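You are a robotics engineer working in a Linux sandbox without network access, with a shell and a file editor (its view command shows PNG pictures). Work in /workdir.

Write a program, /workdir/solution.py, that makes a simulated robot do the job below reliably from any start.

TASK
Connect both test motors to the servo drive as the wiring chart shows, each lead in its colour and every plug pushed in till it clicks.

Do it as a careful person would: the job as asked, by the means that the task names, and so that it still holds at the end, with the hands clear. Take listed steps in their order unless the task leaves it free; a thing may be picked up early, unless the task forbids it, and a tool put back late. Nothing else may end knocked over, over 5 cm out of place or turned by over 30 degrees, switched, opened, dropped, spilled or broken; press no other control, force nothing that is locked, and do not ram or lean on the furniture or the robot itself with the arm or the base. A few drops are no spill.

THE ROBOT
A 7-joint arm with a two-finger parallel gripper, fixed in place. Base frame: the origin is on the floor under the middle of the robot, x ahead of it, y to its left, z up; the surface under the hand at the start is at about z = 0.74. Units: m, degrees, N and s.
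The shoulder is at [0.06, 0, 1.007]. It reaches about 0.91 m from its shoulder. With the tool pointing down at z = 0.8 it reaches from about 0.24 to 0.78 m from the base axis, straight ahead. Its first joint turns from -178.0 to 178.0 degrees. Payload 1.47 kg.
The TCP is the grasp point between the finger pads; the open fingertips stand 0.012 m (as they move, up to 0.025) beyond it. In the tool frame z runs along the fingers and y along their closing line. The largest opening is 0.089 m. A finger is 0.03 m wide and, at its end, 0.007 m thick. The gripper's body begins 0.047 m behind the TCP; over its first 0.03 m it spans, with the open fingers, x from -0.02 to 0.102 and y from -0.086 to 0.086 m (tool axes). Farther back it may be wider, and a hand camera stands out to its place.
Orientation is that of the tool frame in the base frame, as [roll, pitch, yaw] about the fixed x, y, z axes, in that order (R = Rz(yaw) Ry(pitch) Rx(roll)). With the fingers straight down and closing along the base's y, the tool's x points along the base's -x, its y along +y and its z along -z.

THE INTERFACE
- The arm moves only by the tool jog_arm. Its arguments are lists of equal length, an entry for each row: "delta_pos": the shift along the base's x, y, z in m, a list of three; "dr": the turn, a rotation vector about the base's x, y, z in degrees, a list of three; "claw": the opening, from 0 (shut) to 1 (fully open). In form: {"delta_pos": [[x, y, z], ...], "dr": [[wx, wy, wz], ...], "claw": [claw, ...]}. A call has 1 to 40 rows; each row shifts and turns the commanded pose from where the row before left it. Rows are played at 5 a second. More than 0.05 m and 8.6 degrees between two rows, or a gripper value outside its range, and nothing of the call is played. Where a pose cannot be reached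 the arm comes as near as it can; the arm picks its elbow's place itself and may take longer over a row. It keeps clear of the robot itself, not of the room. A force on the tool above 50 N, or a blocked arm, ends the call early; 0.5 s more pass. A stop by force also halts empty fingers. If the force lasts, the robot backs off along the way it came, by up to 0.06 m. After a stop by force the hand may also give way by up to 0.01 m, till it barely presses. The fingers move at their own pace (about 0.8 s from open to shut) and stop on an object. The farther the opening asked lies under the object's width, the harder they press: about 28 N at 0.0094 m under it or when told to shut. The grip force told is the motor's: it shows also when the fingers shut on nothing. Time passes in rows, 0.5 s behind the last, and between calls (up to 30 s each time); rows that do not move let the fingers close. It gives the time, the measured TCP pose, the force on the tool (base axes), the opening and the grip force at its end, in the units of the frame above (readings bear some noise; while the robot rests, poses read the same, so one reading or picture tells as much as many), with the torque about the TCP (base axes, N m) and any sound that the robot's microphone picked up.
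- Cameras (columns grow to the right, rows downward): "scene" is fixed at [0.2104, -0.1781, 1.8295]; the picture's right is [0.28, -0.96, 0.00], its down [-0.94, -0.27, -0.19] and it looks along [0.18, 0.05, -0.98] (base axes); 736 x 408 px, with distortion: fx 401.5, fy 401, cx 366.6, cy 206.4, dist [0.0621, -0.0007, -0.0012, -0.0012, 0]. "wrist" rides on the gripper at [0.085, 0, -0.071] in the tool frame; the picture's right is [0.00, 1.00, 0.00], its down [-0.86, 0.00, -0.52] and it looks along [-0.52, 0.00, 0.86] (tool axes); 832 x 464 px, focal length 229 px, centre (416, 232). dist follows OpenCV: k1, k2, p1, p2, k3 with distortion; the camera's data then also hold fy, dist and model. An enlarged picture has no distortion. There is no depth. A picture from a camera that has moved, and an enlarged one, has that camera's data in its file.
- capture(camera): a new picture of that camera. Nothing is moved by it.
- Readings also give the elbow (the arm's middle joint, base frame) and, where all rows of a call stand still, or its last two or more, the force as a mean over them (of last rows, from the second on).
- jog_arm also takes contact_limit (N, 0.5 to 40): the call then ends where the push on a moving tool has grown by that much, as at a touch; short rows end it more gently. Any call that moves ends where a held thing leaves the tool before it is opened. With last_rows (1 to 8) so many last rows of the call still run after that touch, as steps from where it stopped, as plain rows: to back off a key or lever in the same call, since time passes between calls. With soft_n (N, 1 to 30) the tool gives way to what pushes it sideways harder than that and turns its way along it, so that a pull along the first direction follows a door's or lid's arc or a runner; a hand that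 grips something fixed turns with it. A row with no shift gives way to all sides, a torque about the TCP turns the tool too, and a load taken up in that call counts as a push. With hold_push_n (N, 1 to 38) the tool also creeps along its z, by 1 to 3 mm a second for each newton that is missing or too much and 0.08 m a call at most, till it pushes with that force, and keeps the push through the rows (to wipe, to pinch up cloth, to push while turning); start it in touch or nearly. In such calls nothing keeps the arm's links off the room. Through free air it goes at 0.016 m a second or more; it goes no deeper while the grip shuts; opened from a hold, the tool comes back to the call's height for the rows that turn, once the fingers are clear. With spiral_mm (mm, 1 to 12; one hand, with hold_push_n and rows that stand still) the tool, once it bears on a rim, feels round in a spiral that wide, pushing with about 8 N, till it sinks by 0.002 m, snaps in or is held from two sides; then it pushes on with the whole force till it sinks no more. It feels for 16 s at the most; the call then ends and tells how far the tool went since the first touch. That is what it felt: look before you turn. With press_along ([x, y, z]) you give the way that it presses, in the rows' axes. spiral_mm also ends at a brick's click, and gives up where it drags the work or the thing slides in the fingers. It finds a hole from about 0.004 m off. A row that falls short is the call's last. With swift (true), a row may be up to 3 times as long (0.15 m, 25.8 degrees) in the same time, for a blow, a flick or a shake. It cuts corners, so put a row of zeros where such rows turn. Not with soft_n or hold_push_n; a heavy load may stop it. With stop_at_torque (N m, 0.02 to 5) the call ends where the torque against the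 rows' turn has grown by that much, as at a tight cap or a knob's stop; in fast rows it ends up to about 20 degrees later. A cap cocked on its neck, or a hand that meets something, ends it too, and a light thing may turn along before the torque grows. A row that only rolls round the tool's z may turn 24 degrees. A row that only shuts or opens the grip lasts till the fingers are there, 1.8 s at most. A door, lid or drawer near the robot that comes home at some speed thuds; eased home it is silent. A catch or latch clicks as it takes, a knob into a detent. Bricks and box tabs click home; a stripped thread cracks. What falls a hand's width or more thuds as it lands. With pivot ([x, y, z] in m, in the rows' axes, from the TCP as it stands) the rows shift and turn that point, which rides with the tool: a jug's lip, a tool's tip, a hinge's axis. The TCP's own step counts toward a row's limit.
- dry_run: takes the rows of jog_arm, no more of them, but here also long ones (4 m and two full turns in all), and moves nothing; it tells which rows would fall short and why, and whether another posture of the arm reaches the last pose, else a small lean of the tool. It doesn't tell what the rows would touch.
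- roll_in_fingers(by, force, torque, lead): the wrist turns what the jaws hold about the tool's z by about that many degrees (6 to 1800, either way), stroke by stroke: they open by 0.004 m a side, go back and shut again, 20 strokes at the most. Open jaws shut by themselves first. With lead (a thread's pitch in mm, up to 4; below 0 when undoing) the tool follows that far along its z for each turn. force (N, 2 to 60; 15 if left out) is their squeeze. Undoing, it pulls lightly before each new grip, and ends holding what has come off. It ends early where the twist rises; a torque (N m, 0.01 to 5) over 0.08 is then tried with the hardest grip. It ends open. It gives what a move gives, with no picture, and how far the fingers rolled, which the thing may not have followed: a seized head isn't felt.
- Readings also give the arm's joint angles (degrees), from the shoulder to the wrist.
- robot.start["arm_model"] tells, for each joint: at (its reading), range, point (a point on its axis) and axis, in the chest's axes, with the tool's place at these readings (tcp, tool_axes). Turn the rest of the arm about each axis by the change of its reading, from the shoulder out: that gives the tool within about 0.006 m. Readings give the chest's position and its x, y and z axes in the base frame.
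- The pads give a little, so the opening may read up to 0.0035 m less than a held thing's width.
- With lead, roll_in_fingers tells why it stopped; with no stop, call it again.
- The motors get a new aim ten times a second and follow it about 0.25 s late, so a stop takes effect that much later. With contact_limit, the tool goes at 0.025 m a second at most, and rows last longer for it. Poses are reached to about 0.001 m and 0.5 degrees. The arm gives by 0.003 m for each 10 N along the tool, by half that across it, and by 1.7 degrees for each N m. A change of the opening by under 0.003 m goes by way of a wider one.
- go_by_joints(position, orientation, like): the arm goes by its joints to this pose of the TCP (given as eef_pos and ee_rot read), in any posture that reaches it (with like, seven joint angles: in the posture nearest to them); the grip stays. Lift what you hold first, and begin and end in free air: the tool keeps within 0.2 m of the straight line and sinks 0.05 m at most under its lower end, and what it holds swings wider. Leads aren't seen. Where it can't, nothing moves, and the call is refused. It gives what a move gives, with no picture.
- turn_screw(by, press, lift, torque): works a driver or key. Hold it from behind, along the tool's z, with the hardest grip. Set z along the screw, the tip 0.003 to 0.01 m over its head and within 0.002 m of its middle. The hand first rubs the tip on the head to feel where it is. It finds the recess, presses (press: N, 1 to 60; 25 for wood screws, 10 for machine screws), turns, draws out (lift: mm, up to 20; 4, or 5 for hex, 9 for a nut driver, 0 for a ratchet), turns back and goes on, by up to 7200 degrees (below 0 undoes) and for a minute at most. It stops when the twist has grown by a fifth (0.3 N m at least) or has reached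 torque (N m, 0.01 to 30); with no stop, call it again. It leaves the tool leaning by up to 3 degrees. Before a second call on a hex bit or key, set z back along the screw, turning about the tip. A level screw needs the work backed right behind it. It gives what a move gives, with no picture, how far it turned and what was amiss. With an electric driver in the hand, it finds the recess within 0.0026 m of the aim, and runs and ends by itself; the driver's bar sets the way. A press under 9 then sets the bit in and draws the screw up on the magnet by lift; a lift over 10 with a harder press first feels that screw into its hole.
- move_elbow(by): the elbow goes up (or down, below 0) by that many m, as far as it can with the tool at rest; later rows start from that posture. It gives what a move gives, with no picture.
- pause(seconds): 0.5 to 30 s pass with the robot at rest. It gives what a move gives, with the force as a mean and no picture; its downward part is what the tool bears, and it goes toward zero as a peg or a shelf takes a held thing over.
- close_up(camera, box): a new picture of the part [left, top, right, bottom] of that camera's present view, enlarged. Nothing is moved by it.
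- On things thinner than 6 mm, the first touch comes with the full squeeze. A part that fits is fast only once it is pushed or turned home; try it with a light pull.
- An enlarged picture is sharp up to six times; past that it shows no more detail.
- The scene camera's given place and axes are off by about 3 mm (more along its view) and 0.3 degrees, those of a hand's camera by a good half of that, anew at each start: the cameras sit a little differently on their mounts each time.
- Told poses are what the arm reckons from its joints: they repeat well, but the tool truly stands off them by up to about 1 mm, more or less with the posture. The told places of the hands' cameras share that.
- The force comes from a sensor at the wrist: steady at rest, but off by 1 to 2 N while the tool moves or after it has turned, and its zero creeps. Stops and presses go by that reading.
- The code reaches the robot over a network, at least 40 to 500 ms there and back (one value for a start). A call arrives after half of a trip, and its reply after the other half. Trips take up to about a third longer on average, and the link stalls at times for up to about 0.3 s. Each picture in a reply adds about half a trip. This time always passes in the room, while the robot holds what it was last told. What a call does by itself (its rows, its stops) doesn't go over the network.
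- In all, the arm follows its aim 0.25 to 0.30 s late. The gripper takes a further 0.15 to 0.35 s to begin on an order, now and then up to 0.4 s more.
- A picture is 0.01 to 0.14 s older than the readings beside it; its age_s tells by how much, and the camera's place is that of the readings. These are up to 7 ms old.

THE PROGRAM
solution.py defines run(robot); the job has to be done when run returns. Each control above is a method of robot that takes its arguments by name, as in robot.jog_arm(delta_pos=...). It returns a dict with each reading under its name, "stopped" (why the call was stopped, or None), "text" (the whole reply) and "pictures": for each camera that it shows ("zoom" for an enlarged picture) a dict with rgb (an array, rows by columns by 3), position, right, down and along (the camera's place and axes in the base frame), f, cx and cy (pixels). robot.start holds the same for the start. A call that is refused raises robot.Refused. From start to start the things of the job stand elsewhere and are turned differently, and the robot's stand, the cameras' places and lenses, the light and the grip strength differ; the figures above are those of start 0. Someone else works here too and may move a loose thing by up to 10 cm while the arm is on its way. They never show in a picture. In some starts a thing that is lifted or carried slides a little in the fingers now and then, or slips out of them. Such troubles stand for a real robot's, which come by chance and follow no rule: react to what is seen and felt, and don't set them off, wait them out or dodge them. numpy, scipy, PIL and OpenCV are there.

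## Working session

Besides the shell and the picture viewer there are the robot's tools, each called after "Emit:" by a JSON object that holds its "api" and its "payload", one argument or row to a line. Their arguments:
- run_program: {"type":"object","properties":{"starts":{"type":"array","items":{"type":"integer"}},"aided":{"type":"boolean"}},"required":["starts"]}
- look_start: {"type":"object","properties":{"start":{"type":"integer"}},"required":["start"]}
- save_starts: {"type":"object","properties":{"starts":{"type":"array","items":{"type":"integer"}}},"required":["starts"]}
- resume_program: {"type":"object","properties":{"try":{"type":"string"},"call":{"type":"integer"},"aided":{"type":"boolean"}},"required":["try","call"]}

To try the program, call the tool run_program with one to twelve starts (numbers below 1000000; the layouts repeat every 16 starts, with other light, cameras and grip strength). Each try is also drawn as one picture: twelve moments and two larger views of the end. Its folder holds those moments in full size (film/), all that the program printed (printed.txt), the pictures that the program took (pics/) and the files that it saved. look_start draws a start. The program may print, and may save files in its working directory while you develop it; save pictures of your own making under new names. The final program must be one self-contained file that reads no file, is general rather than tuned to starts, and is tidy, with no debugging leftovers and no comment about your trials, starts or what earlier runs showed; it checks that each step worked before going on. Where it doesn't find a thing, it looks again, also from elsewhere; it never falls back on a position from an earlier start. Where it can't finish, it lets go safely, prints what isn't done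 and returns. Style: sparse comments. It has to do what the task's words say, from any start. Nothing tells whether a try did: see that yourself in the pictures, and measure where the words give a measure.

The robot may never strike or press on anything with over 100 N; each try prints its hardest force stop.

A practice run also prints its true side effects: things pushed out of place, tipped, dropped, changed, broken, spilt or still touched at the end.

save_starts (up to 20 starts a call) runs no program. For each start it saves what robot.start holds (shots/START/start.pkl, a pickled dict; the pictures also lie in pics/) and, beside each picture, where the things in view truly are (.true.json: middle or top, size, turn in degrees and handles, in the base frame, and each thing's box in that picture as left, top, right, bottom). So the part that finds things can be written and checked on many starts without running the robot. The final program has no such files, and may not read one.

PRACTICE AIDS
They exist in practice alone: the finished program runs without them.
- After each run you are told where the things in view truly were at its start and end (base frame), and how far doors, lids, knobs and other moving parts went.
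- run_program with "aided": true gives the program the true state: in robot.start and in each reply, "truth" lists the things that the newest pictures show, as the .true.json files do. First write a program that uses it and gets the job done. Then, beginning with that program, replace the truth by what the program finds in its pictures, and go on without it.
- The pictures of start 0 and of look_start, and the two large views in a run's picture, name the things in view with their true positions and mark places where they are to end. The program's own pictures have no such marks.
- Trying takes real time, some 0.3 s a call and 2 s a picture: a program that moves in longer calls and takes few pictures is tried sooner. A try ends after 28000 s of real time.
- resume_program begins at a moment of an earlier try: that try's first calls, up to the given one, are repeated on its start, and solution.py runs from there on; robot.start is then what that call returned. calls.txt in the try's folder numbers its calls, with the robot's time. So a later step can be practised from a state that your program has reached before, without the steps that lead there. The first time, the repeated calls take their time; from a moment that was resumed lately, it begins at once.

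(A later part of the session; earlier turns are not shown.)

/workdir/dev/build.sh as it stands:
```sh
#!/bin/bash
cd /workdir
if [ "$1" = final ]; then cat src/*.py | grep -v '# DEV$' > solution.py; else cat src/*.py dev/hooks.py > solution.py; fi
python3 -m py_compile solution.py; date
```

Emit:
{"api": "resume_program", "payload": {
  "try": "028_start193",
  "call": 29
}}

```text
start 193: the program ran to its end; ended at 162 s after 61 calls; force stops 0; side effects: none; picture: runs/029_start193/film.png
truly, at the start (base frame, m): purple brake lead middle [0.093, 0.535, 0.743]; purple plug middle [0.193, 0.609, 0.746], turned -73.0 degrees; purple plug middle [0.217, 0.532, 0.746], turned -73.0 degrees; orange power lead middle [0.005, 0.651, 0.744]; orange plug middle [0.108, 0.719, 0.748], turned -76.0 degrees; orange plug middle [0.128, 0.641, 0.748], turned -76.0 degrees; green encoder lead middle [0.239, 0.356, 0.744]; green plug middle [0.3, 0.467, 0.746], turned -48.0 degrees; green plug middle [0.354, 0.4, 0.747], turned -49.0 degrees; orange power lead middle [0.296, 0.321, 0.745]; orange plug middle [0.402, 0.387, 0.748], turned -77.0 degrees; orange plug middle [0.418, 0.309, 0.748], turned -77.0 degrees; green encoder lead middle [0.445, 0.076, 0.743]; green plug middle [0.521, 0.175, 0.746], turned -55.0 degrees; green plug middle [0.564, 0.108, 0.746], turned -57.0 degrees; purple brake lead middle [0.484, 0.176, 0.744]
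truly, at the end (base frame, m): purple brake lead middle [0.093, 0.535, 0.743]; purple plug middle [0.193, 0.609, 0.746], turned -73.0 degrees; purple plug middle [0.217, 0.532, 0.746], turned -73.0 degrees; orange power lead middle [0.005, 0.651, 0.744]; orange plug middle [0.108, 0.719, 0.748], turned -76.0 degrees; orange plug middle [0.128, 0.641, 0.748], turned -76.0 degrees; green encoder lead middle [0.239, 0.356, 0.744]; green plug middle [0.3, 0.467, 0.746], turned -48.0 degrees; green plug middle [0.354, 0.4, 0.747], turned -49.0 degrees; orange power lead middle [0.296, 0.321, 0.745]; orange plug middle [0.402, 0.387, 0.748], turned -77.0 degrees; orange plug middle [0.418, 0.309, 0.748], turned -77.0 degrees; green encoder lead middle [0.443, 0.08, 0.743]; green plug middle [0.51, 0.191, 0.746], turned -48.0 degrees; green plug middle [0.564, 0.108, 0.746], turned -57.0 degrees; purple brake lead middle [0.48, 0.243, 0.763]
Not plugged in: left PWR, left BRK, left ENC, X1, X2, X3, X4, X5, right PWR, right ENC.
```

```bash
cd /workdir && grep -n -A32 FORGOT runs/029_start193/log.txt | grep -v " look " | cut -c1-190
```

```text
43:FORGOT 8
44-    #22 jog t 96.9 [0.4582, 0.2719, 1.0998] F [-0.6, 0.4, -0.2] w 0.0888 J [89, 28, -76, 77, 22, 105, 151] 
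47-   survey s0024 366/0.32 378/-0.08 370/0.24 395/0.34 377/-0.23 377/-0.39 {8}
48-    #25 jog t 101.9 [0.4577, 0.4041, 0.8646] F [-0.2, -0.2, -0.1] w 0.0888 J [95, 44, -64, 99, 43, 65, 153] 
50-   inspect X4 -0.033 0.0 False
51-   inspect X5 -0.0819 0.0 False
52-   inspect X6 -0.0011 0.8461 False
53-    #27 jog t 104.2 [0.4989, 0.3746, 0.8649] F [0.0, -0.1, 0.0] w 0.0204 J [88, 45, -62, 96, 43, 66, 149] 
54-    #28 jog t 105.2 [0.4989, 0.3746, 0.865] F [0.0, -0.1, -0.2] w 0.0204 J [88, 45, -62, 96, 43, 66, 149] 
55-    #29 jog t 108.8 [0.4989, 0.3753, 0.7988] F [-0.1, 0.1, 0.1] w 0.0204 J [86, 50, -58, 98, 49, 60, 146] 6.0
56-    #30 jog t 110.3 [0.4989, 0.3753, 0.7989] F [-0.2, 0.0, 0.3] w 0.0129 J [86, 50, -58, 98, 49, 60, 146] 
57-    #31 jog t 112.7 [0.4819, 0.3597, 0.7984] F [0.2, -0.3, 0.1] w 0.0129 J [90, 47, -59, 104, 48, 57, 144]  heard: pop
59-   inhand [-0.0391, -0.1247, 0.7816] 0.0 0.1 score 0.82 
60-   held moved [0.0003, -0.0001, 0.0003] 0.1 0.1342
61-   rim [0.0, -0.0005, 0.0004]
62-    #33 jog t 115.3 [0.4873, 0.3644, 0.7981] F [0.2, -0.1, 0.1] w 0.0129 J [88, 48, -58, 102, 48, 58, 145] 
63-    #34 jog t 118.8 [0.499, 0.3754, 0.7988] F [0.0, -0.1, 0.0] w 0.0129 J [85, 50, -57, 98, 48, 60, 146] 18.0 heard: snap stopped in row 12: the force on the tool changed by as much as wa
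64-   depth 0.0119 [-0.0708, -0.0706, 0.0] heard: snap
65-    #35 jog t 119.8 [0.499, 0.3754, 0.7989] F [-4.5, -3.1, 3.4] w 0.0129 J [85, 50, -57, 97, 48, 60, 146] 
66-    #36 jog t 121.5 [0.499, 0.3754, 0.7989] F [0.0, 0.1, -0.1] w 0.0229 J [85, 50, -57, 98, 48, 60, 146] 
67-    #37 jog t 123.1 [0.4972, 0.3737, 0.8678] F [-0.2, -0.1, -0.9] w 0.0229 J [88, 44, -62, 96, 42, 66, 149] 
68-    #38 jog t 125.1 [0.4578, 0.2719, 1.0995] F [-0.3, 0.7, -0.5] w 0.0888 J [89, 28, -75, 77, 21, 105, 151] 
71-   survey s0040 369/0.34 379/-0.09 369/0.27 382/0.05 376/-0.24 375/-0.30 set()
72-   plan {'X2': (0.05, 4.16), 'left PWR': (0.46, 5.78), 'X4': (0.24, 4.79), 'right PWR': (0.64, 4.13), 'X1': (0.05, 4.47), 'left BRK': (0.05, 4.46), 'right BRK': (0.06, 3.81), 'X3': (0.93,
73-WORK purple right BRK [-0.051, -0.291, 0.7465] -6.0
74-   skew 0.0
75-    #41 jog t 130.9 [0.6569, 0.2896, 0.8912] F [0.0, -0.2, -0.2] w 0.0211 J [55, 56, -56, 64, 44, 80, 146] 
```

```bash
cd /workdir && bash dev/build.sh final && python3 dev/lint.py && cp -r src /tmp/src_030 && cp solution.py /tmp/solution_030.py && md5sum solution.py && grep -n "log(\|dev_\|open(" solution.py
```

```text
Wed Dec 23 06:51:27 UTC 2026
other attrs ['INK', 'Refused', 'as_euler', 'as_matrix', 'as_rotvec', 'close_up', 'dry_run', 'from_iterable', 'go_by_joints', 'jog_arm', 'sliding_window_view', 'start', 'stride_tricks', 'x']
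1640 lines
248331784d03af51e4ca028a4e466418  solution.py
29:# log(R/G) and log(B/G), measured from the bench top's.
91:    logs = np.log(np.asarray(rgb, np.float32) + 14.0)
385:            flat = cv2.GaussianBlur(np.log(view.flatten(view.rgb.max(2), sheet) + 20), (0, 0), 2.0)
424:        flat = np.log(view.flatten(grey, sheet, np.nan) + 10)
476:    flat = np.log(view.flatten(view.grey, sheet, 60.0) + 20)
484:        fits.append(np.exp(np.mean(np.log(np.clip(arcs, 0.001, None)), 0)))
```

Emit:
{"api": "run_program", "payload": {
  "starts": [208,209,210,211,212,213,214,215,216,217,218,219]
}}

```text
start 208: the program ran to its end; ended at 496 s after 304 calls; force stops 0; side effects: none; picture: runs/030_start208/film.png
truly, at the start (base frame, m): purple brake lead middle [0.394, 0.103, 0.743]; purple plug middle [0.499, 0.169, 0.746], turned -77.0 degrees; purple plug middle [0.518, 0.092, 0.746], turned -77.0 degrees; orange power lead middle [0.42, 0.219, 0.744]; orange plug middle [0.514, 0.298, 0.748], turned -69.0 degrees; orange plug middle [0.543, 0.224, 0.748], turned -69.0 degrees; green encoder lead middle [0.357, -0.012, 0.743]; green plug middle [0.469, 0.041, 0.746], turned -83.0 degrees; green plug middle [0.478, -0.038, 0.746], turned -83.0 degrees; orange power lead middle [0.398, -0.113, 0.746]; orange plug middle [0.519, -0.099, 0.748], turned -101.0 degrees; orange plug middle [0.505, -0.177, 0.748], turned -104.0 degrees; green encoder lead middle [0.379, -0.457, 0.743]; green plug middle [0.469, -0.371, 0.746], turned -65.0 degrees; green plug middle [0.503, -0.443, 0.746], turned -65.0 degrees; purple brake lead middle [0.293, -0.174, 0.743]
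truly, at the end (base frame, m): purple brake lead middle [0.462, 0.144, 0.762]; purple plug middle [0.573, 0.222, 0.782], turned -90.0 degrees; purple plug middle [0.573, 0.062, 0.782], turned -90.0 degrees; orange power lead middle [0.475, 0.143, 0.77]; orange plug middle [0.573, 0.272, 0.782], turned -89.0 degrees; orange plug middle [0.573, 0.013, 0.782], turned -92.0 degrees; green encoder lead middle [0.466, 0.068, 0.77]; green plug middle [0.573, 0.172, 0.782], turned -90.0 degrees; green plug middle [0.573, -0.038, 0.782], turned -90.0 degrees; orange power lead middle [0.468, -0.192, 0.763]; orange plug middle [0.573, -0.088, 0.782], turned -90.0 degrees; orange plug middle [0.573, -0.297, 0.782], turned -91.0 degrees; green encoder lead middle [0.476, -0.267, 0.767]; green plug middle [0.573, -0.138, 0.782], turned -89.0 degrees; green plug middle [0.573, -0.398, 0.782], turned -90.0 degrees; purple brake lead middle [0.461, -0.268, 0.766]
All twelve plugs have clicked in as the chart shows.

start 209: the program ran to its end; ended at 621 s after 337 calls; force stops 0; side effects: none; picture: runs/030_start209/film.png
truly, at the start (base frame, m): purple brake lead middle [0.093, 0.535, 0.743]; purple plug middle [0.193, 0.609, 0.746], turned -73.0 degrees; purple plug middle [0.217, 0.532, 0.746], turned -73.0 degrees; orange power lead middle [0.005, 0.651, 0.744]; orange plug middle [0.108, 0.719, 0.748], turned -76.0 degrees; orange plug middle [0.128, 0.641, 0.748], turned -76.0 degrees; green encoder lead middle [0.239, 0.356, 0.744]; green plug middle [0.3, 0.467, 0.746], turned -48.0 degrees; green plug middle [0.354, 0.4, 0.747], turned -49.0 degrees; orange power lead middle [0.296, 0.321, 0.745]; orange plug middle [0.402, 0.387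, 0.748], turned -77.0 degrees; orange plug middle [0.418, 0.309, 0.748], turned -77.0 degrees; green encoder lead middle [0.445, 0.076, 0.743]; green plug middle [0.521, 0.175, 0.746], turned -55.0 degrees; green plug middle [0.564, 0.108, 0.746], turned -57.0 degrees; purple brake lead middle [0.484, 0.176, 0.744]
truly, at the end (base frame, m): purple brake lead middle [0.178, 0.552, 0.771]; purple plug middle [0.212, 0.668, 0.782], turned -45.0 degrees; purple plug middle [0.325, 0.555, 0.782], turned -45.0 degrees; orange power lead middle [0.199, 0.543, 0.768]; orange plug middle [0.177, 0.703, 0.782], turned -44.0 degrees; orange plug middle [0.36, 0.521, 0.782], turned -47.0 degrees; green encoder lead middle [0.247, 0.487, 0.763]; green plug middle [0.248, 0.633, 0.782], turned -45.0 degrees; green plug middle [0.396, 0.485, 0.782], turned -45.0 degrees; orange power lead middle [0.431, 0.3, 0.765]; orange plug middle [0.432, 0.449, 0.782], turned -45.0 degrees; orange plug middle [0.58, 0.301, 0.782], turned -46.0 degrees; green encoder lead middle [0.49, 0.253, 0.769]; green plug middle [0.467, 0.414, 0.782], turned -45.0 degrees; green plug middle [0.651, 0.23, 0.782], turned -46.0 degrees; purple brake lead middle [0.48, 0.244, 0.763]
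All twelve plugs have clicked in as the chart shows.

start 210: the program ran to its end; ended at 595 s after 350 calls; force stops 0; side effects: none; picture: runs/030_start210/film.png
truly, at the start (base frame, m): purple brake lead middle [0.307, -0.044, 0.743]; purple plug middle [0.405, 0.032, 0.746], turned -72.0 degrees; purple plug middle [0.431, -0.044, 0.746], turned -72.0 degrees; orange power lead middle [0.284, 0.186, 0.744]; orange plug middle [0.399, 0.231, 0.748], turned -88.0 degrees; orange plug middle [0.402, 0.151, 0.748], turned -88.0 degrees; green encoder lead middle [0.409, -0.002, 0.747]; green plug middle [0.529, -0.007, 0.746], turned -109.0 degrees; green plug middle [0.503, -0.083, 0.746], turned -109.0 degrees; orange power lead middle [0.364, -0.235, 0.744]; orange plug middle [0.459, -0.156, 0.748], turned -69.0 degrees; orange plug middle [0.488, -0.231, 0.748], turned -69.0 degrees; green encoder lead middle [0.416, -0.413, 0.744]; green plug middle [0.54, -0.423, 0.746], turned -113.0 degrees; green plug middle [0.508, -0.497, 0.746], turned -115.0 degrees; purple brake lead middle [0.327, -0.364, 0.743]
truly, at the end (base frame, m): purple brake lead middle [0.462, 0.091, 0.762]; purple plug middle [0.573, 0.173, 0.782], turned -90.0 degrees; purple plug middle [0.573, 0.012, 0.782], turned -90.0 degrees; orange power lead middle [0.476, 0.093, 0.769]; orange plug middle [0.573, 0.222, 0.782], turned -89.0 degrees; orange plug middle [0.573, -0.037, 0.782], turned -91.0 degrees; green encoder lead middle [0.468, 0.02, 0.763]; green plug middle [0.573, 0.122, 0.782], turned -89.0 degrees; green plug middle [0.573, -0.087, 0.782], turned -90.0 degrees; orange power lead middle [0.467, -0.243, 0.764]; orange plug middle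 [0.573, -0.138, 0.782], turned -89.0 degrees; orange plug middle [0.573, -0.347, 0.782], turned -90.0 degrees; green encoder lead middle [0.486, -0.325, 0.774]; green plug middle [0.573, -0.189, 0.782], turned -87.0 degrees; green plug middle [0.573, -0.447, 0.782], turned -90.0 degrees; purple brake lead middle [0.492, -0.291, 0.769]
All twelve plugs have clicked in as the chart shows.

start 211: the program ran to its end; ended at 604 s after 317 calls; force stops 0; side effects: none; picture: runs/030_start211/film.png
truly, at the start (base frame, m): purple brake lead middle [0.376, 0.158, 0.743]; purple plug middle [0.49, 0.209, 0.746], turned -85.0 degrees; purple plug middle [0.497, 0.13, 0.746], turned -85.0 degrees; orange power lead middle [0.395, 0.369, 0.744]; orange plug middle [0.516, 0.393, 0.748], turned -98.0 degrees; orange plug middle [0.505, 0.314, 0.748], turned -98.0 degrees; green encoder lead middle [0.404, 0.065, 0.743]; green plug middle [0.526, 0.095, 0.746], turned -94.0 degrees; green plug middle [0.517, 0.019, 0.746], turned -95.0 degrees; orange power lead middle [0.383, -0.016, 0.746]; orange plug middle [0.502, -0.042, 0.748], turned -120.0 degrees; orange plug middle [0.471, -0.102, 0.748], turned -117.0 degrees; green encoder lead middle [0.4, -0.373, 0.743]; green plug middle [0.504, -0.306, 0.746], turned -76.0 degrees; green plug middle [0.524, -0.383, 0.746], turned -76.0 degrees; purple brake lead middle [0.361, -0.178, 0.743]
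truly, at the end (base frame, m): purple brake lead middle [0.466, 0.213, 0.763]; purple plug middle [0.573, 0.272, 0.782], turned -90.0 degrees; purple plug middle [0.572, 0.112, 0.781], turned -89.0 degrees; orange power lead middle [0.476, 0.189, 0.764]; orange plug middle [0.573, 0.321, 0.782], turned -87.0 degrees; orange plug middle [0.573, 0.063, 0.782], turned -92.0 degrees; green encoder lead middle [0.475, 0.134, 0.767]; green plug middle [0.573, 0.222, 0.782], turned -90.0 degrees; green plug middle [0.573, 0.012, 0.782], turned -90.0 degrees; orange power lead middle [0.467, -0.143, 0.765]; orange plug middle [0.573, -0.038, 0.782], turned -89.0 degrees; orange plug middle [0.573, -0.248, 0.782], turned -90.0 degrees; green encoder lead middle [0.475, -0.219, 0.77]; green plug middle [0.573, -0.088, 0.782], turned -88.0 degrees; green plug middle [0.573, -0.348, 0.782], turned -90.0 degrees; purple brake lead middle [0.463, -0.22, 0.761]
The plug for left ENC: the fingers met something on their way down.
All twelve plugs have clicked in as the chart shows.

start 212: the program ran to its end; ended at 628 s after 355 calls; force stops 0; side effects: none; picture: runs/030_start212/film.png
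truly, at the start (base frame, m): purple brake lead middle [0.125, 0.609, 0.749]; purple plug middle [0.232, 0.668, 0.746], turned -81.0 degrees; purple plug middle [0.245, 0.589, 0.746], turned -81.0 degrees; orange power lead middle [0.113, 0.429, 0.744]; orange plug middle [0.115, 0.552, 0.748], turned -20.0 degrees; orange plug middle [0.19, 0.525, 0.748], turned -20.0 degrees; green encoder lead middle [0.238, 0.47, 0.743]; green plug middle [0.333, 0.558, 0.746], turned -74.0 degrees; green plug middle [0.354, 0.481, 0.746], turned -74.0 degrees; orange power lead middle [0.376, 0.334, 0.744]; orange plug middle [0.421, 0.449, 0.748], turned -40.0 degrees; orange plug middle [0.482, 0.397, 0.748], turned -40.0 degrees; green encoder lead middle [0.487, 0.169, 0.745]; green plug middle [0.597, 0.227, 0.746], turned -80.0 degrees; green plug middle [0.609, 0.148, 0.746], turned -80.0 degrees; purple brake lead middle [0.444, 0.198, 0.744]
truly, at the end (base frame, m): purple brake lead middle [0.225, 0.57, 0.764]; purple plug middle [0.248, 0.704, 0.782], turned -45.0 degrees; purple plug middle [0.361, 0.591, 0.782], turned -45.0 degrees; orange power lead middle [0.235, 0.578, 0.773]; orange plug middle [0.212, 0.739, 0.782], turned -44.0 degrees; orange plug middle [0.396, 0.556, 0.782], turned -46.0 degrees; green encoder lead middle [0.289, 0.515, 0.762]; green plug middle [0.283, 0.669, 0.782], turned -45.0 degrees; green plug middle [0.432, 0.52, 0.782], turned -45.0 degrees; orange power lead middle [0.463, 0.34, 0.763]; orange plug middle [0.467, 0.485, 0.782], turned -45.0 degrees; orange plug middle [0.615, 0.336, 0.782], turned -45.0 degrees; green encoder lead middle [0.531, 0.288, 0.771]; green plug middle [0.503, 0.449, 0.782], turned -43.0 degrees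; green plug middle [0.686, 0.266, 0.782], turned -45.0 degrees; purple brake lead middle [0.519, 0.317, 0.771]
All twelve plugs have clicked in as the chart shows.

start 213: the program ran to its end; ended at 490 s after 306 calls; force stops 0; side effects: none; picture: runs/030_start213/film.png
truly, at the start (base frame, m): purple brake lead middle [0.203, 0.445, 0.743]; purple plug middle [0.275, 0.548, 0.746], turned -53.0 degrees; purple plug middle [0.321, 0.483, 0.746], turned -56.0 degrees; orange power lead middle [0.13, 0.504, 0.746]; orange plug middle [0.165, 0.623, 0.748], turned -34.0 degrees; orange plug middle [0.23, 0.575, 0.748], turned -37.0 degrees; green encoder lead middle [0.336, 0.319, 0.743]; green plug middle [0.347, 0.442, 0.746], turned -24.0 degrees; green plug middle [0.42, 0.41, 0.746], turned -24.0 degrees; orange power lead middle [0.384, 0.174, 0.744]; orange plug middle [0.402, 0.296, 0.748], turned -28.0 degrees; orange plug middle [0.473, 0.259, 0.748], turned -27.0 degrees; green encoder lead middle [0.505, 0.058, 0.745]; green plug middle [0.549, 0.173, 0.746], turned -40.0 degrees; green plug middle [0.612, 0.123, 0.746], turned -40.0 degrees; purple brake lead middle [0.48, 0.108, 0.743]
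truly, at the end (base frame, m): purple brake lead middle [0.26, 0.464, 0.762]; purple plug middle [0.283, 0.598, 0.782], turned -45.0 degrees; purple plug middle [0.396, 0.485, 0.782], turned -45.0 degrees; orange power lead middle [0.27, 0.473, 0.77]; orange plug middle [0.248, 0.633, 0.782], turned -44.0 degrees; orange plug middle [0.431, 0.45, 0.782], turned -46.0 degrees; green encoder lead middle [0.319, 0.412, 0.764]; green plug middle [0.318, 0.562, 0.781], turned -45.0 degrees; green plug middle [0.467, 0.414, 0.782], turned -45.0 degrees; orange power lead middle [0.501, 0.229, 0.769]; orange plug middle [0.502, 0.379, 0.782], turned -45.0 degrees; orange plug middle [0.651, 0.23, 0.782], turned -45.0 degrees; green encoder lead middle [0.561, 0.183, 0.769]; green plug middle [0.538, 0.343, 0.782], turned -45.0 degrees; green plug middle [0.721, 0.16, 0.782], turned -46.0 degrees; purple brake lead middle [0.552, 0.172, 0.762]
All twelve plugs have clicked in as the chart shows.

start 214: the program ran to its end; ended at 700 s after 345 calls; force stops 0; side effects: none; picture: runs/030_start214/film.png
truly, at the start (base frame, m): purple brake lead middle [0.329, 0.221, 0.743]; purple plug middle [0.451, 0.199, 0.746], turned -119.0 degrees; purple plug middle [0.412, 0.129, 0.746], turned -119.0 degrees; orange power lead middle [0.321, 0.285, 0.746]; orange plug middle [0.424, 0.353, 0.748], turned -74.0 degrees; orange plug middle [0.443, 0.278, 0.749], turned -76.0 degrees; green encoder lead middle [0.405, 0.09, 0.748]; green plug middle [0.516, 0.133, 0.746], turned -83.0 degrees; green plug middle [0.525, 0.053, 0.746], turned -83.0 degrees; orange power lead middle [0.403, -0.014, 0.744]; orange plug middle [0.525, -0.035, 0.748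], turned -118.0 degrees; orange plug middle [0.487, -0.105, 0.748], turned -118.0 degrees; green encoder lead middle [0.356, -0.422, 0.743]; green plug middle [0.44, -0.33, 0.746], turned -61.0 degrees; green plug middle [0.478, -0.4, 0.746], turned -61.0 degrees; purple brake lead middle [0.397, -0.277, 0.743]
truly, at the end (base frame, m): purple brake lead middle [0.461, 0.193, 0.764]; purple plug middle [0.573, 0.272, 0.782], turned -90.0 degrees; purple plug middle [0.573, 0.112, 0.782], turned -90.0 degrees; orange power lead middle [0.474, 0.195, 0.768]; orange plug middle [0.573, 0.321, 0.782], turned -88.0 degrees; orange plug middle [0.572, 0.064, 0.782], turned -95.0 degrees; green encoder lead middle [0.468, 0.123, 0.764]; green plug middle [0.573, 0.222, 0.782], turned -90.0 degrees; green plug middle [0.573, 0.012, 0.782], turned -90.0 degrees; orange power lead middle [0.467, -0.142, 0.766]; orange plug middle [0.573, -0.038, 0.782], turned -90.0 degrees; orange plug middle [0.573, -0.248, 0.782], turned -90.0 degrees; green encoder lead middle [0.475, -0.218, 0.771]; green plug middle [0.573, -0.088, 0.782], turned -89.0 degrees; green plug middle [0.573, -0.348, 0.782], turned -91.0 degrees; purple brake lead middle [0.462, -0.21, 0.763]
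All twelve plugs have clicked in as the chart shows.

start 215: the program ran to its end; ended at 562 s after 335 calls; force stops 0; side effects: none; picture: runs/030_start215/film.png
truly, at the start (base frame, m): purple brake lead middle [0.411, -0.003, 0.744]; purple plug middle [0.52, 0.043, 0.746], turned -88.0 degrees; purple plug middle [0.537, -0.031, 0.746], turned -88.0 degrees; orange power lead middle [0.397, 0.215, 0.744]; orange plug middle [0.516, 0.245, 0.748], turned -95.0 degrees; orange plug middle [0.51, 0.166, 0.748], turned -95.0 degrees; green encoder lead middle [0.42, -0.024, 0.743]; green plug middle [0.544, -0.001, 0.746], turned -99.0 degrees; green plug middle [0.528, -0.079, 0.746], turned -96.0 degrees; orange power lead middle [0.407, -0.124, 0.744]; orange plug middle [0.53, -0.132, 0.748], turned -113.0 degrees; orange plug middle [0.499, -0.206, 0.748], turned -113.0 degrees; green encoder lead middle [0.424, -0.534, 0.743]; green plug middle [0.516, -0.45, 0.746], turned -66.0 degrees; green plug middle [0.548, -0.523, 0.746], turned -66.0 degrees; purple brake lead middle [0.309, -0.239, 0.743]
truly, at the end (base frame, m): purple brake lead middle [0.466, 0.072, 0.763]; purple plug middle [0.573, 0.172, 0.782], turned -90.0 degrees; purple plug middle [0.573, 0.012, 0.782], turned -90.0 degrees; orange power lead middle [0.475, 0.093, 0.771]; orange plug middle [0.573, 0.222, 0.782], turned -89.0 degrees; orange plug middle [0.573, -0.037, 0.782], turned -91.0 degrees; green encoder lead middle [0.47, 0.033, 0.763]; green plug middle [0.573, 0.122, 0.782], turned -90.0 degrees; green plug middle [0.573, -0.087, 0.782], turned -91.0 degrees; orange power lead middle [0.467, -0.242, 0.765]; orange plug middle [0.573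, -0.138, 0.782], turned -90.0 degrees; orange plug middle [0.573, -0.348, 0.782], turned -91.0 degrees; green encoder lead middle [0.475, -0.318, 0.77]; green plug middle [0.573, -0.188, 0.781], turned -89.0 degrees; green plug middle [0.573, -0.447, 0.782], turned -91.0 degrees; purple brake lead middle [0.462, -0.321, 0.762]
All twelve plugs have clicked in as the chart shows.

start 216: the program ran to its end; ended at 549 s after 300 calls; force stops 0; side effects: none; picture: runs/030_start216/film.png
truly, at the start (base frame, m): purple brake lead middle [0.359, 0.194, 0.745]; purple plug middle [0.481, 0.171, 0.746], turned -119.0 degrees; purple plug middle [0.442, 0.101, 0.747], turned -121.0 degrees; orange power lead middle [0.394, 0.33, 0.744]; orange plug middle [0.514, 0.302, 0.748], turned -122.0 degrees; orange plug middle [0.472, 0.234, 0.748], turned -122.0 degrees; green encoder lead middle [0.419, 0.116, 0.743]; green plug middle [0.543, 0.113, 0.746], turned -110.0 degrees; green plug middle [0.515, 0.038, 0.746], turned -110.0 degrees; orange power lead middle [0.401, -0.076, 0.744]; orange plug middle [0.525, -0.074, 0.748], turned -108.0 degrees; orange plug middle [0.5, -0.15, 0.748], turned -108.0 degrees; green encoder lead middle [0.368, -0.463, 0.743]; green plug middle [0.469, -0.391, 0.746], turned -73.0 degrees; green plug middle [0.492, -0.467, 0.746], turned -73.0 degrees; purple brake lead middle [0.361, -0.241, 0.743]
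truly, at the end (base frame, m): purple brake lead middle [0.461, 0.143, 0.766]; purple plug middle [0.573, 0.222, 0.782], turned -90.0 degrees; purple plug middle [0.573, 0.062, 0.782], turned -90.0 degrees; orange power lead middle [0.476, 0.143, 0.767]; orange plug middle [0.573, 0.272, 0.782], turned -89.0 degrees; orange plug middle [0.573, 0.013, 0.782], turned -91.0 degrees; green encoder lead middle [0.468, 0.067, 0.762]; green plug middle [0.573, 0.172, 0.782], turned -90.0 degrees; green plug middle [0.573, -0.038, 0.782], turned -90.0 degrees; orange power lead middle [0.467, -0.193, 0.766]; orange plug middle [0.573, -0.088, 0.782], turned -90.0 degrees; orange plug middle [0.573, -0.298, 0.782], turned -90.0 degrees; green encoder lead middle [0.475, -0.268, 0.771]; green plug middle [0.573, -0.138, 0.782], turned -89.0 degrees; green plug middle [0.573, -0.398, 0.782], turned -90.0 degrees; purple brake lead middle [0.462, -0.266, 0.762]
All twelve plugs have clicked in as the chart shows.

start 217: the program ran to its end; ended at 571 s after 346 calls; force stops 0; side effects: none; picture: runs/030_start217/film.png
truly, at the start (base frame, m): purple brake lead middle [0.14, 0.37, 0.743]; purple plug middle [0.186, 0.485, 0.746], turned -41.0 degrees; purple plug middle [0.247, 0.433, 0.746], turned -41.0 degrees; orange power lead middle [0.023, 0.548, 0.744]; orange plug middle [0.11, 0.636, 0.748], turned -64.0 degrees; orange plug middle [0.146, 0.564, 0.748], turned -64.0 degrees; green encoder lead middle [0.319, 0.336, 0.743]; green plug middle [0.334, 0.459, 0.746], turned -26.0 degrees; green plug middle [0.406, 0.424, 0.746], turned -26.0 degrees; orange power lead middle [0.37, 0.241, 0.744]; orange plug middle [0.415, 0.358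, 0.748], turned -36.0 degrees; orange plug middle [0.472, 0.307, 0.748], turned -41.0 degrees; green encoder lead middle [0.604, 0.042, 0.745]; green plug middle [0.628, 0.158, 0.747], turned -33.0 degrees; green plug middle [0.7, 0.127, 0.746], turned -30.0 degrees; purple brake lead middle [0.531, 0.099, 0.745]
truly, at the end (base frame, m): purple brake lead middle [0.213, 0.516, 0.77]; purple plug middle [0.248, 0.633, 0.782], turned -45.0 degrees; purple plug middle [0.361, 0.52, 0.782], turned -45.0 degrees; orange power lead middle [0.236, 0.507, 0.768]; orange plug middle [0.213, 0.668, 0.782], turned -43.0 degrees; orange plug middle [0.396, 0.485, 0.782], turned -47.0 degrees; green encoder lead middle [0.283, 0.448, 0.764]; green plug middle [0.284, 0.597, 0.782], turned -43.0 degrees; green plug middle [0.431, 0.45, 0.782], turned -45.0 degrees; orange power lead middle [0.466, 0.265, 0.765]; orange plug middle [0.467, 0.414, 0.782], turned -44.0 degrees; orange plug middle [0.615, 0.266, 0.782], turned -46.0 degrees; green encoder lead middle [0.525, 0.218, 0.769]; green plug middle [0.502, 0.379, 0.782], turned -45.0 degrees; green plug middle [0.686, 0.195, 0.782], turned -45.0 degrees; purple brake lead middle [0.516, 0.208, 0.763]
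All twelve plugs have clicked in as the chart shows.

start 218: the program ran to its end; ended at 585 s after 358 calls; force stops 0; side effects: none; picture: runs/030_start218/film.png
truly, at the start (base frame, m): purple brake lead middle [0.293, 0.158, 0.743]; purple plug middle [0.411, 0.199, 0.746], turned -90.0 degrees; purple plug middle [0.411, 0.119, 0.746], turned -90.0 degrees; orange power lead middle [0.35, 0.374, 0.744]; orange plug middle [0.463, 0.423, 0.748], turned -85.0 degrees; orange plug middle [0.469, 0.344, 0.748], turned -85.0 degrees; green encoder lead middle [0.39, 0.164, 0.746]; green plug middle [0.511, 0.174, 0.746], turned -104.0 degrees; green plug middle [0.491, 0.096, 0.746], turned -104.0 degrees; orange power lead middle [0.411, -0.046, 0.745]; orange plug middle [0.524, 0.005, 0.748], turned -85.0 degrees; orange plug middle [0.531, -0.075, 0.748], turned -85.0 degrees; green encoder lead middle [0.367, -0.389, 0.743]; green plug middle [0.445, -0.292, 0.746], turned -57.0 degrees; green plug middle [0.488, -0.36, 0.746], turned -57.0 degrees; purple brake lead middle [0.317, -0.118, 0.743]
truly, at the end (base frame, m): purple brake lead middle [0.461, 0.244, 0.765]; purple plug middle [0.573, 0.322, 0.782], turned -90.0 degrees; purple plug middle [0.573, 0.162, 0.782], turned -90.0 degrees; orange power lead middle [0.477, 0.243, 0.766]; orange plug middle [0.573, 0.372, 0.782], turned -89.0 degrees; orange plug middle [0.573, 0.113, 0.782], turned -91.0 degrees; green encoder lead middle [0.469, 0.168, 0.761]; green plug middle [0.573, 0.272, 0.782], turned -90.0 degrees; green plug middle [0.573, 0.062, 0.782], turned -91.0 degrees; orange power lead middle [0.468, -0.106, 0.765]; orange plug middle [0.572,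 0.011, 0.782], turned -86.0 degrees; orange plug middle [0.573, -0.198, 0.781], turned -89.0 degrees; green encoder lead middle [0.475, -0.167, 0.77]; green plug middle [0.573, -0.038, 0.782], turned -89.0 degrees; green plug middle [0.573, -0.298, 0.782], turned -91.0 degrees; purple brake lead middle [0.465, -0.153, 0.766]
All twelve plugs have clicked in as the chart shows.

start 219: the program ran to its end; ended at 638 s after 343 calls; force stops 0; side effects: none; picture: runs/030_start219/film.png
truly, at the start (base frame, m): purple brake lead middle [0.394, 0.157, 0.743]; purple plug middle [0.504, 0.214, 0.746], turned -82.0 degrees; purple plug middle [0.516, 0.135, 0.746], turned -82.0 degrees; orange power lead middle [0.326, 0.374, 0.744]; orange plug middle [0.448, 0.355, 0.748], turned -118.0 degrees; orange plug middle [0.411, 0.284, 0.748], turned -118.0 degrees; green encoder lead middle [0.396, 0.038, 0.743]; green plug middle [0.513, 0.077, 0.746], turned -90.0 degrees; green plug middle [0.513, -0.003, 0.746], turned -90.0 degrees; orange power lead middle [0.415, -0.055, 0.75]; orange plug middle [0.538, -0.053, 0.748], turned -108.0 degrees; orange plug middle [0.513, -0.129, 0.748], turned -108.0 degrees; green encoder lead middle [0.414, -0.41, 0.743]; green plug middle [0.53, -0.365, 0.746], turned -88.0 degrees; green plug middle [0.533, -0.445, 0.746], turned -88.0 degrees; purple brake lead middle [0.292, -0.174, 0.743]
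truly, at the end (base frame, m): purple brake lead middle [0.465, 0.212, 0.771]; purple plug middle [0.573, 0.272, 0.782], turned -90.0 degrees; purple plug middle [0.573, 0.112, 0.782], turned -90.0 degrees; orange power lead middle [0.475, 0.191, 0.768]; orange plug middle [0.573, 0.322, 0.782], turned -88.0 degrees; orange plug middle [0.573, 0.063, 0.782], turned -92.0 degrees; green encoder lead middle [0.468, 0.118, 0.764]; green plug middle [0.573, 0.222, 0.782], turned -89.0 degrees; green plug middle [0.573, 0.012, 0.782], turned -90.0 degrees; orange power lead middle [0.468, -0.143, 0.765]; orange plug middle [0.573, -0.038, 0.782], turned -89.0 degrees; orange plug middle [0.573, -0.248, 0.782], turned -90.0 degrees; green encoder lead middle [0.475, -0.218, 0.771]; green plug middle [0.573, -0.088, 0.782], turned -90.0 degrees; green plug middle [0.573, -0.348, 0.782], turned -90.0 degrees; purple brake lead middle [0.461, -0.216, 0.764]
All twelve plugs have clicked in as the chart shows.
```

```bash
cd /workdir && cat dev/ends.py && python3 dev/ends.py 30; cat runs/030_start*/printed.txt; df -h /workdir | tail -1
```

```text
import cv2,glob,sys,numpy as np
rows=[]
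for r in sorted(glob.glob('/workdir/runs/%03d_*'%int(sys.argv[1]))):
    fs=sorted(glob.glob(r+'/pics/*_zoom.png'),key=lambda f:int(f.split('/')[-1].split('_')[0]))[-4:]
    row=np.hstack([cv2.resize(cv2.imread(f)[::-1,::-1][130:440],None,fx=.42,fy=.42,interpolation=cv2.INTER_AREA) for f in fs])
    cv2.putText(row,r.split('start')[1],(4,122),0,0.6,(0,0,255),2); rows.append(row)
cv2.imwrite('/workdir/v/b.png',np.vstack(rows))
All twelve plugs have clicked in as the chart shows.
All twelve plugs have clicked in as the chart shows.
All twelve plugs have clicked in as the chart shows.
The plug for left ENC: the fingers met something on their way down.
All twelve plugs have clicked in as the chart shows.
All twelve plugs have clicked in as the chart shows.
All twelve plugs have clicked in as the chart shows.
All twelve plugs have clicked in as the chart shows.
All twelve plugs have clicked in as the chart shows.
All twelve plugs have clicked in as the chart shows.
All twelve plugs have clicked in as the chart shows.
All twelve plugs have clicked in as the chart shows.
All twelve plugs have clicked in as the chart shows.
/dev/vda        252G  9.5G   72G  12% /
```

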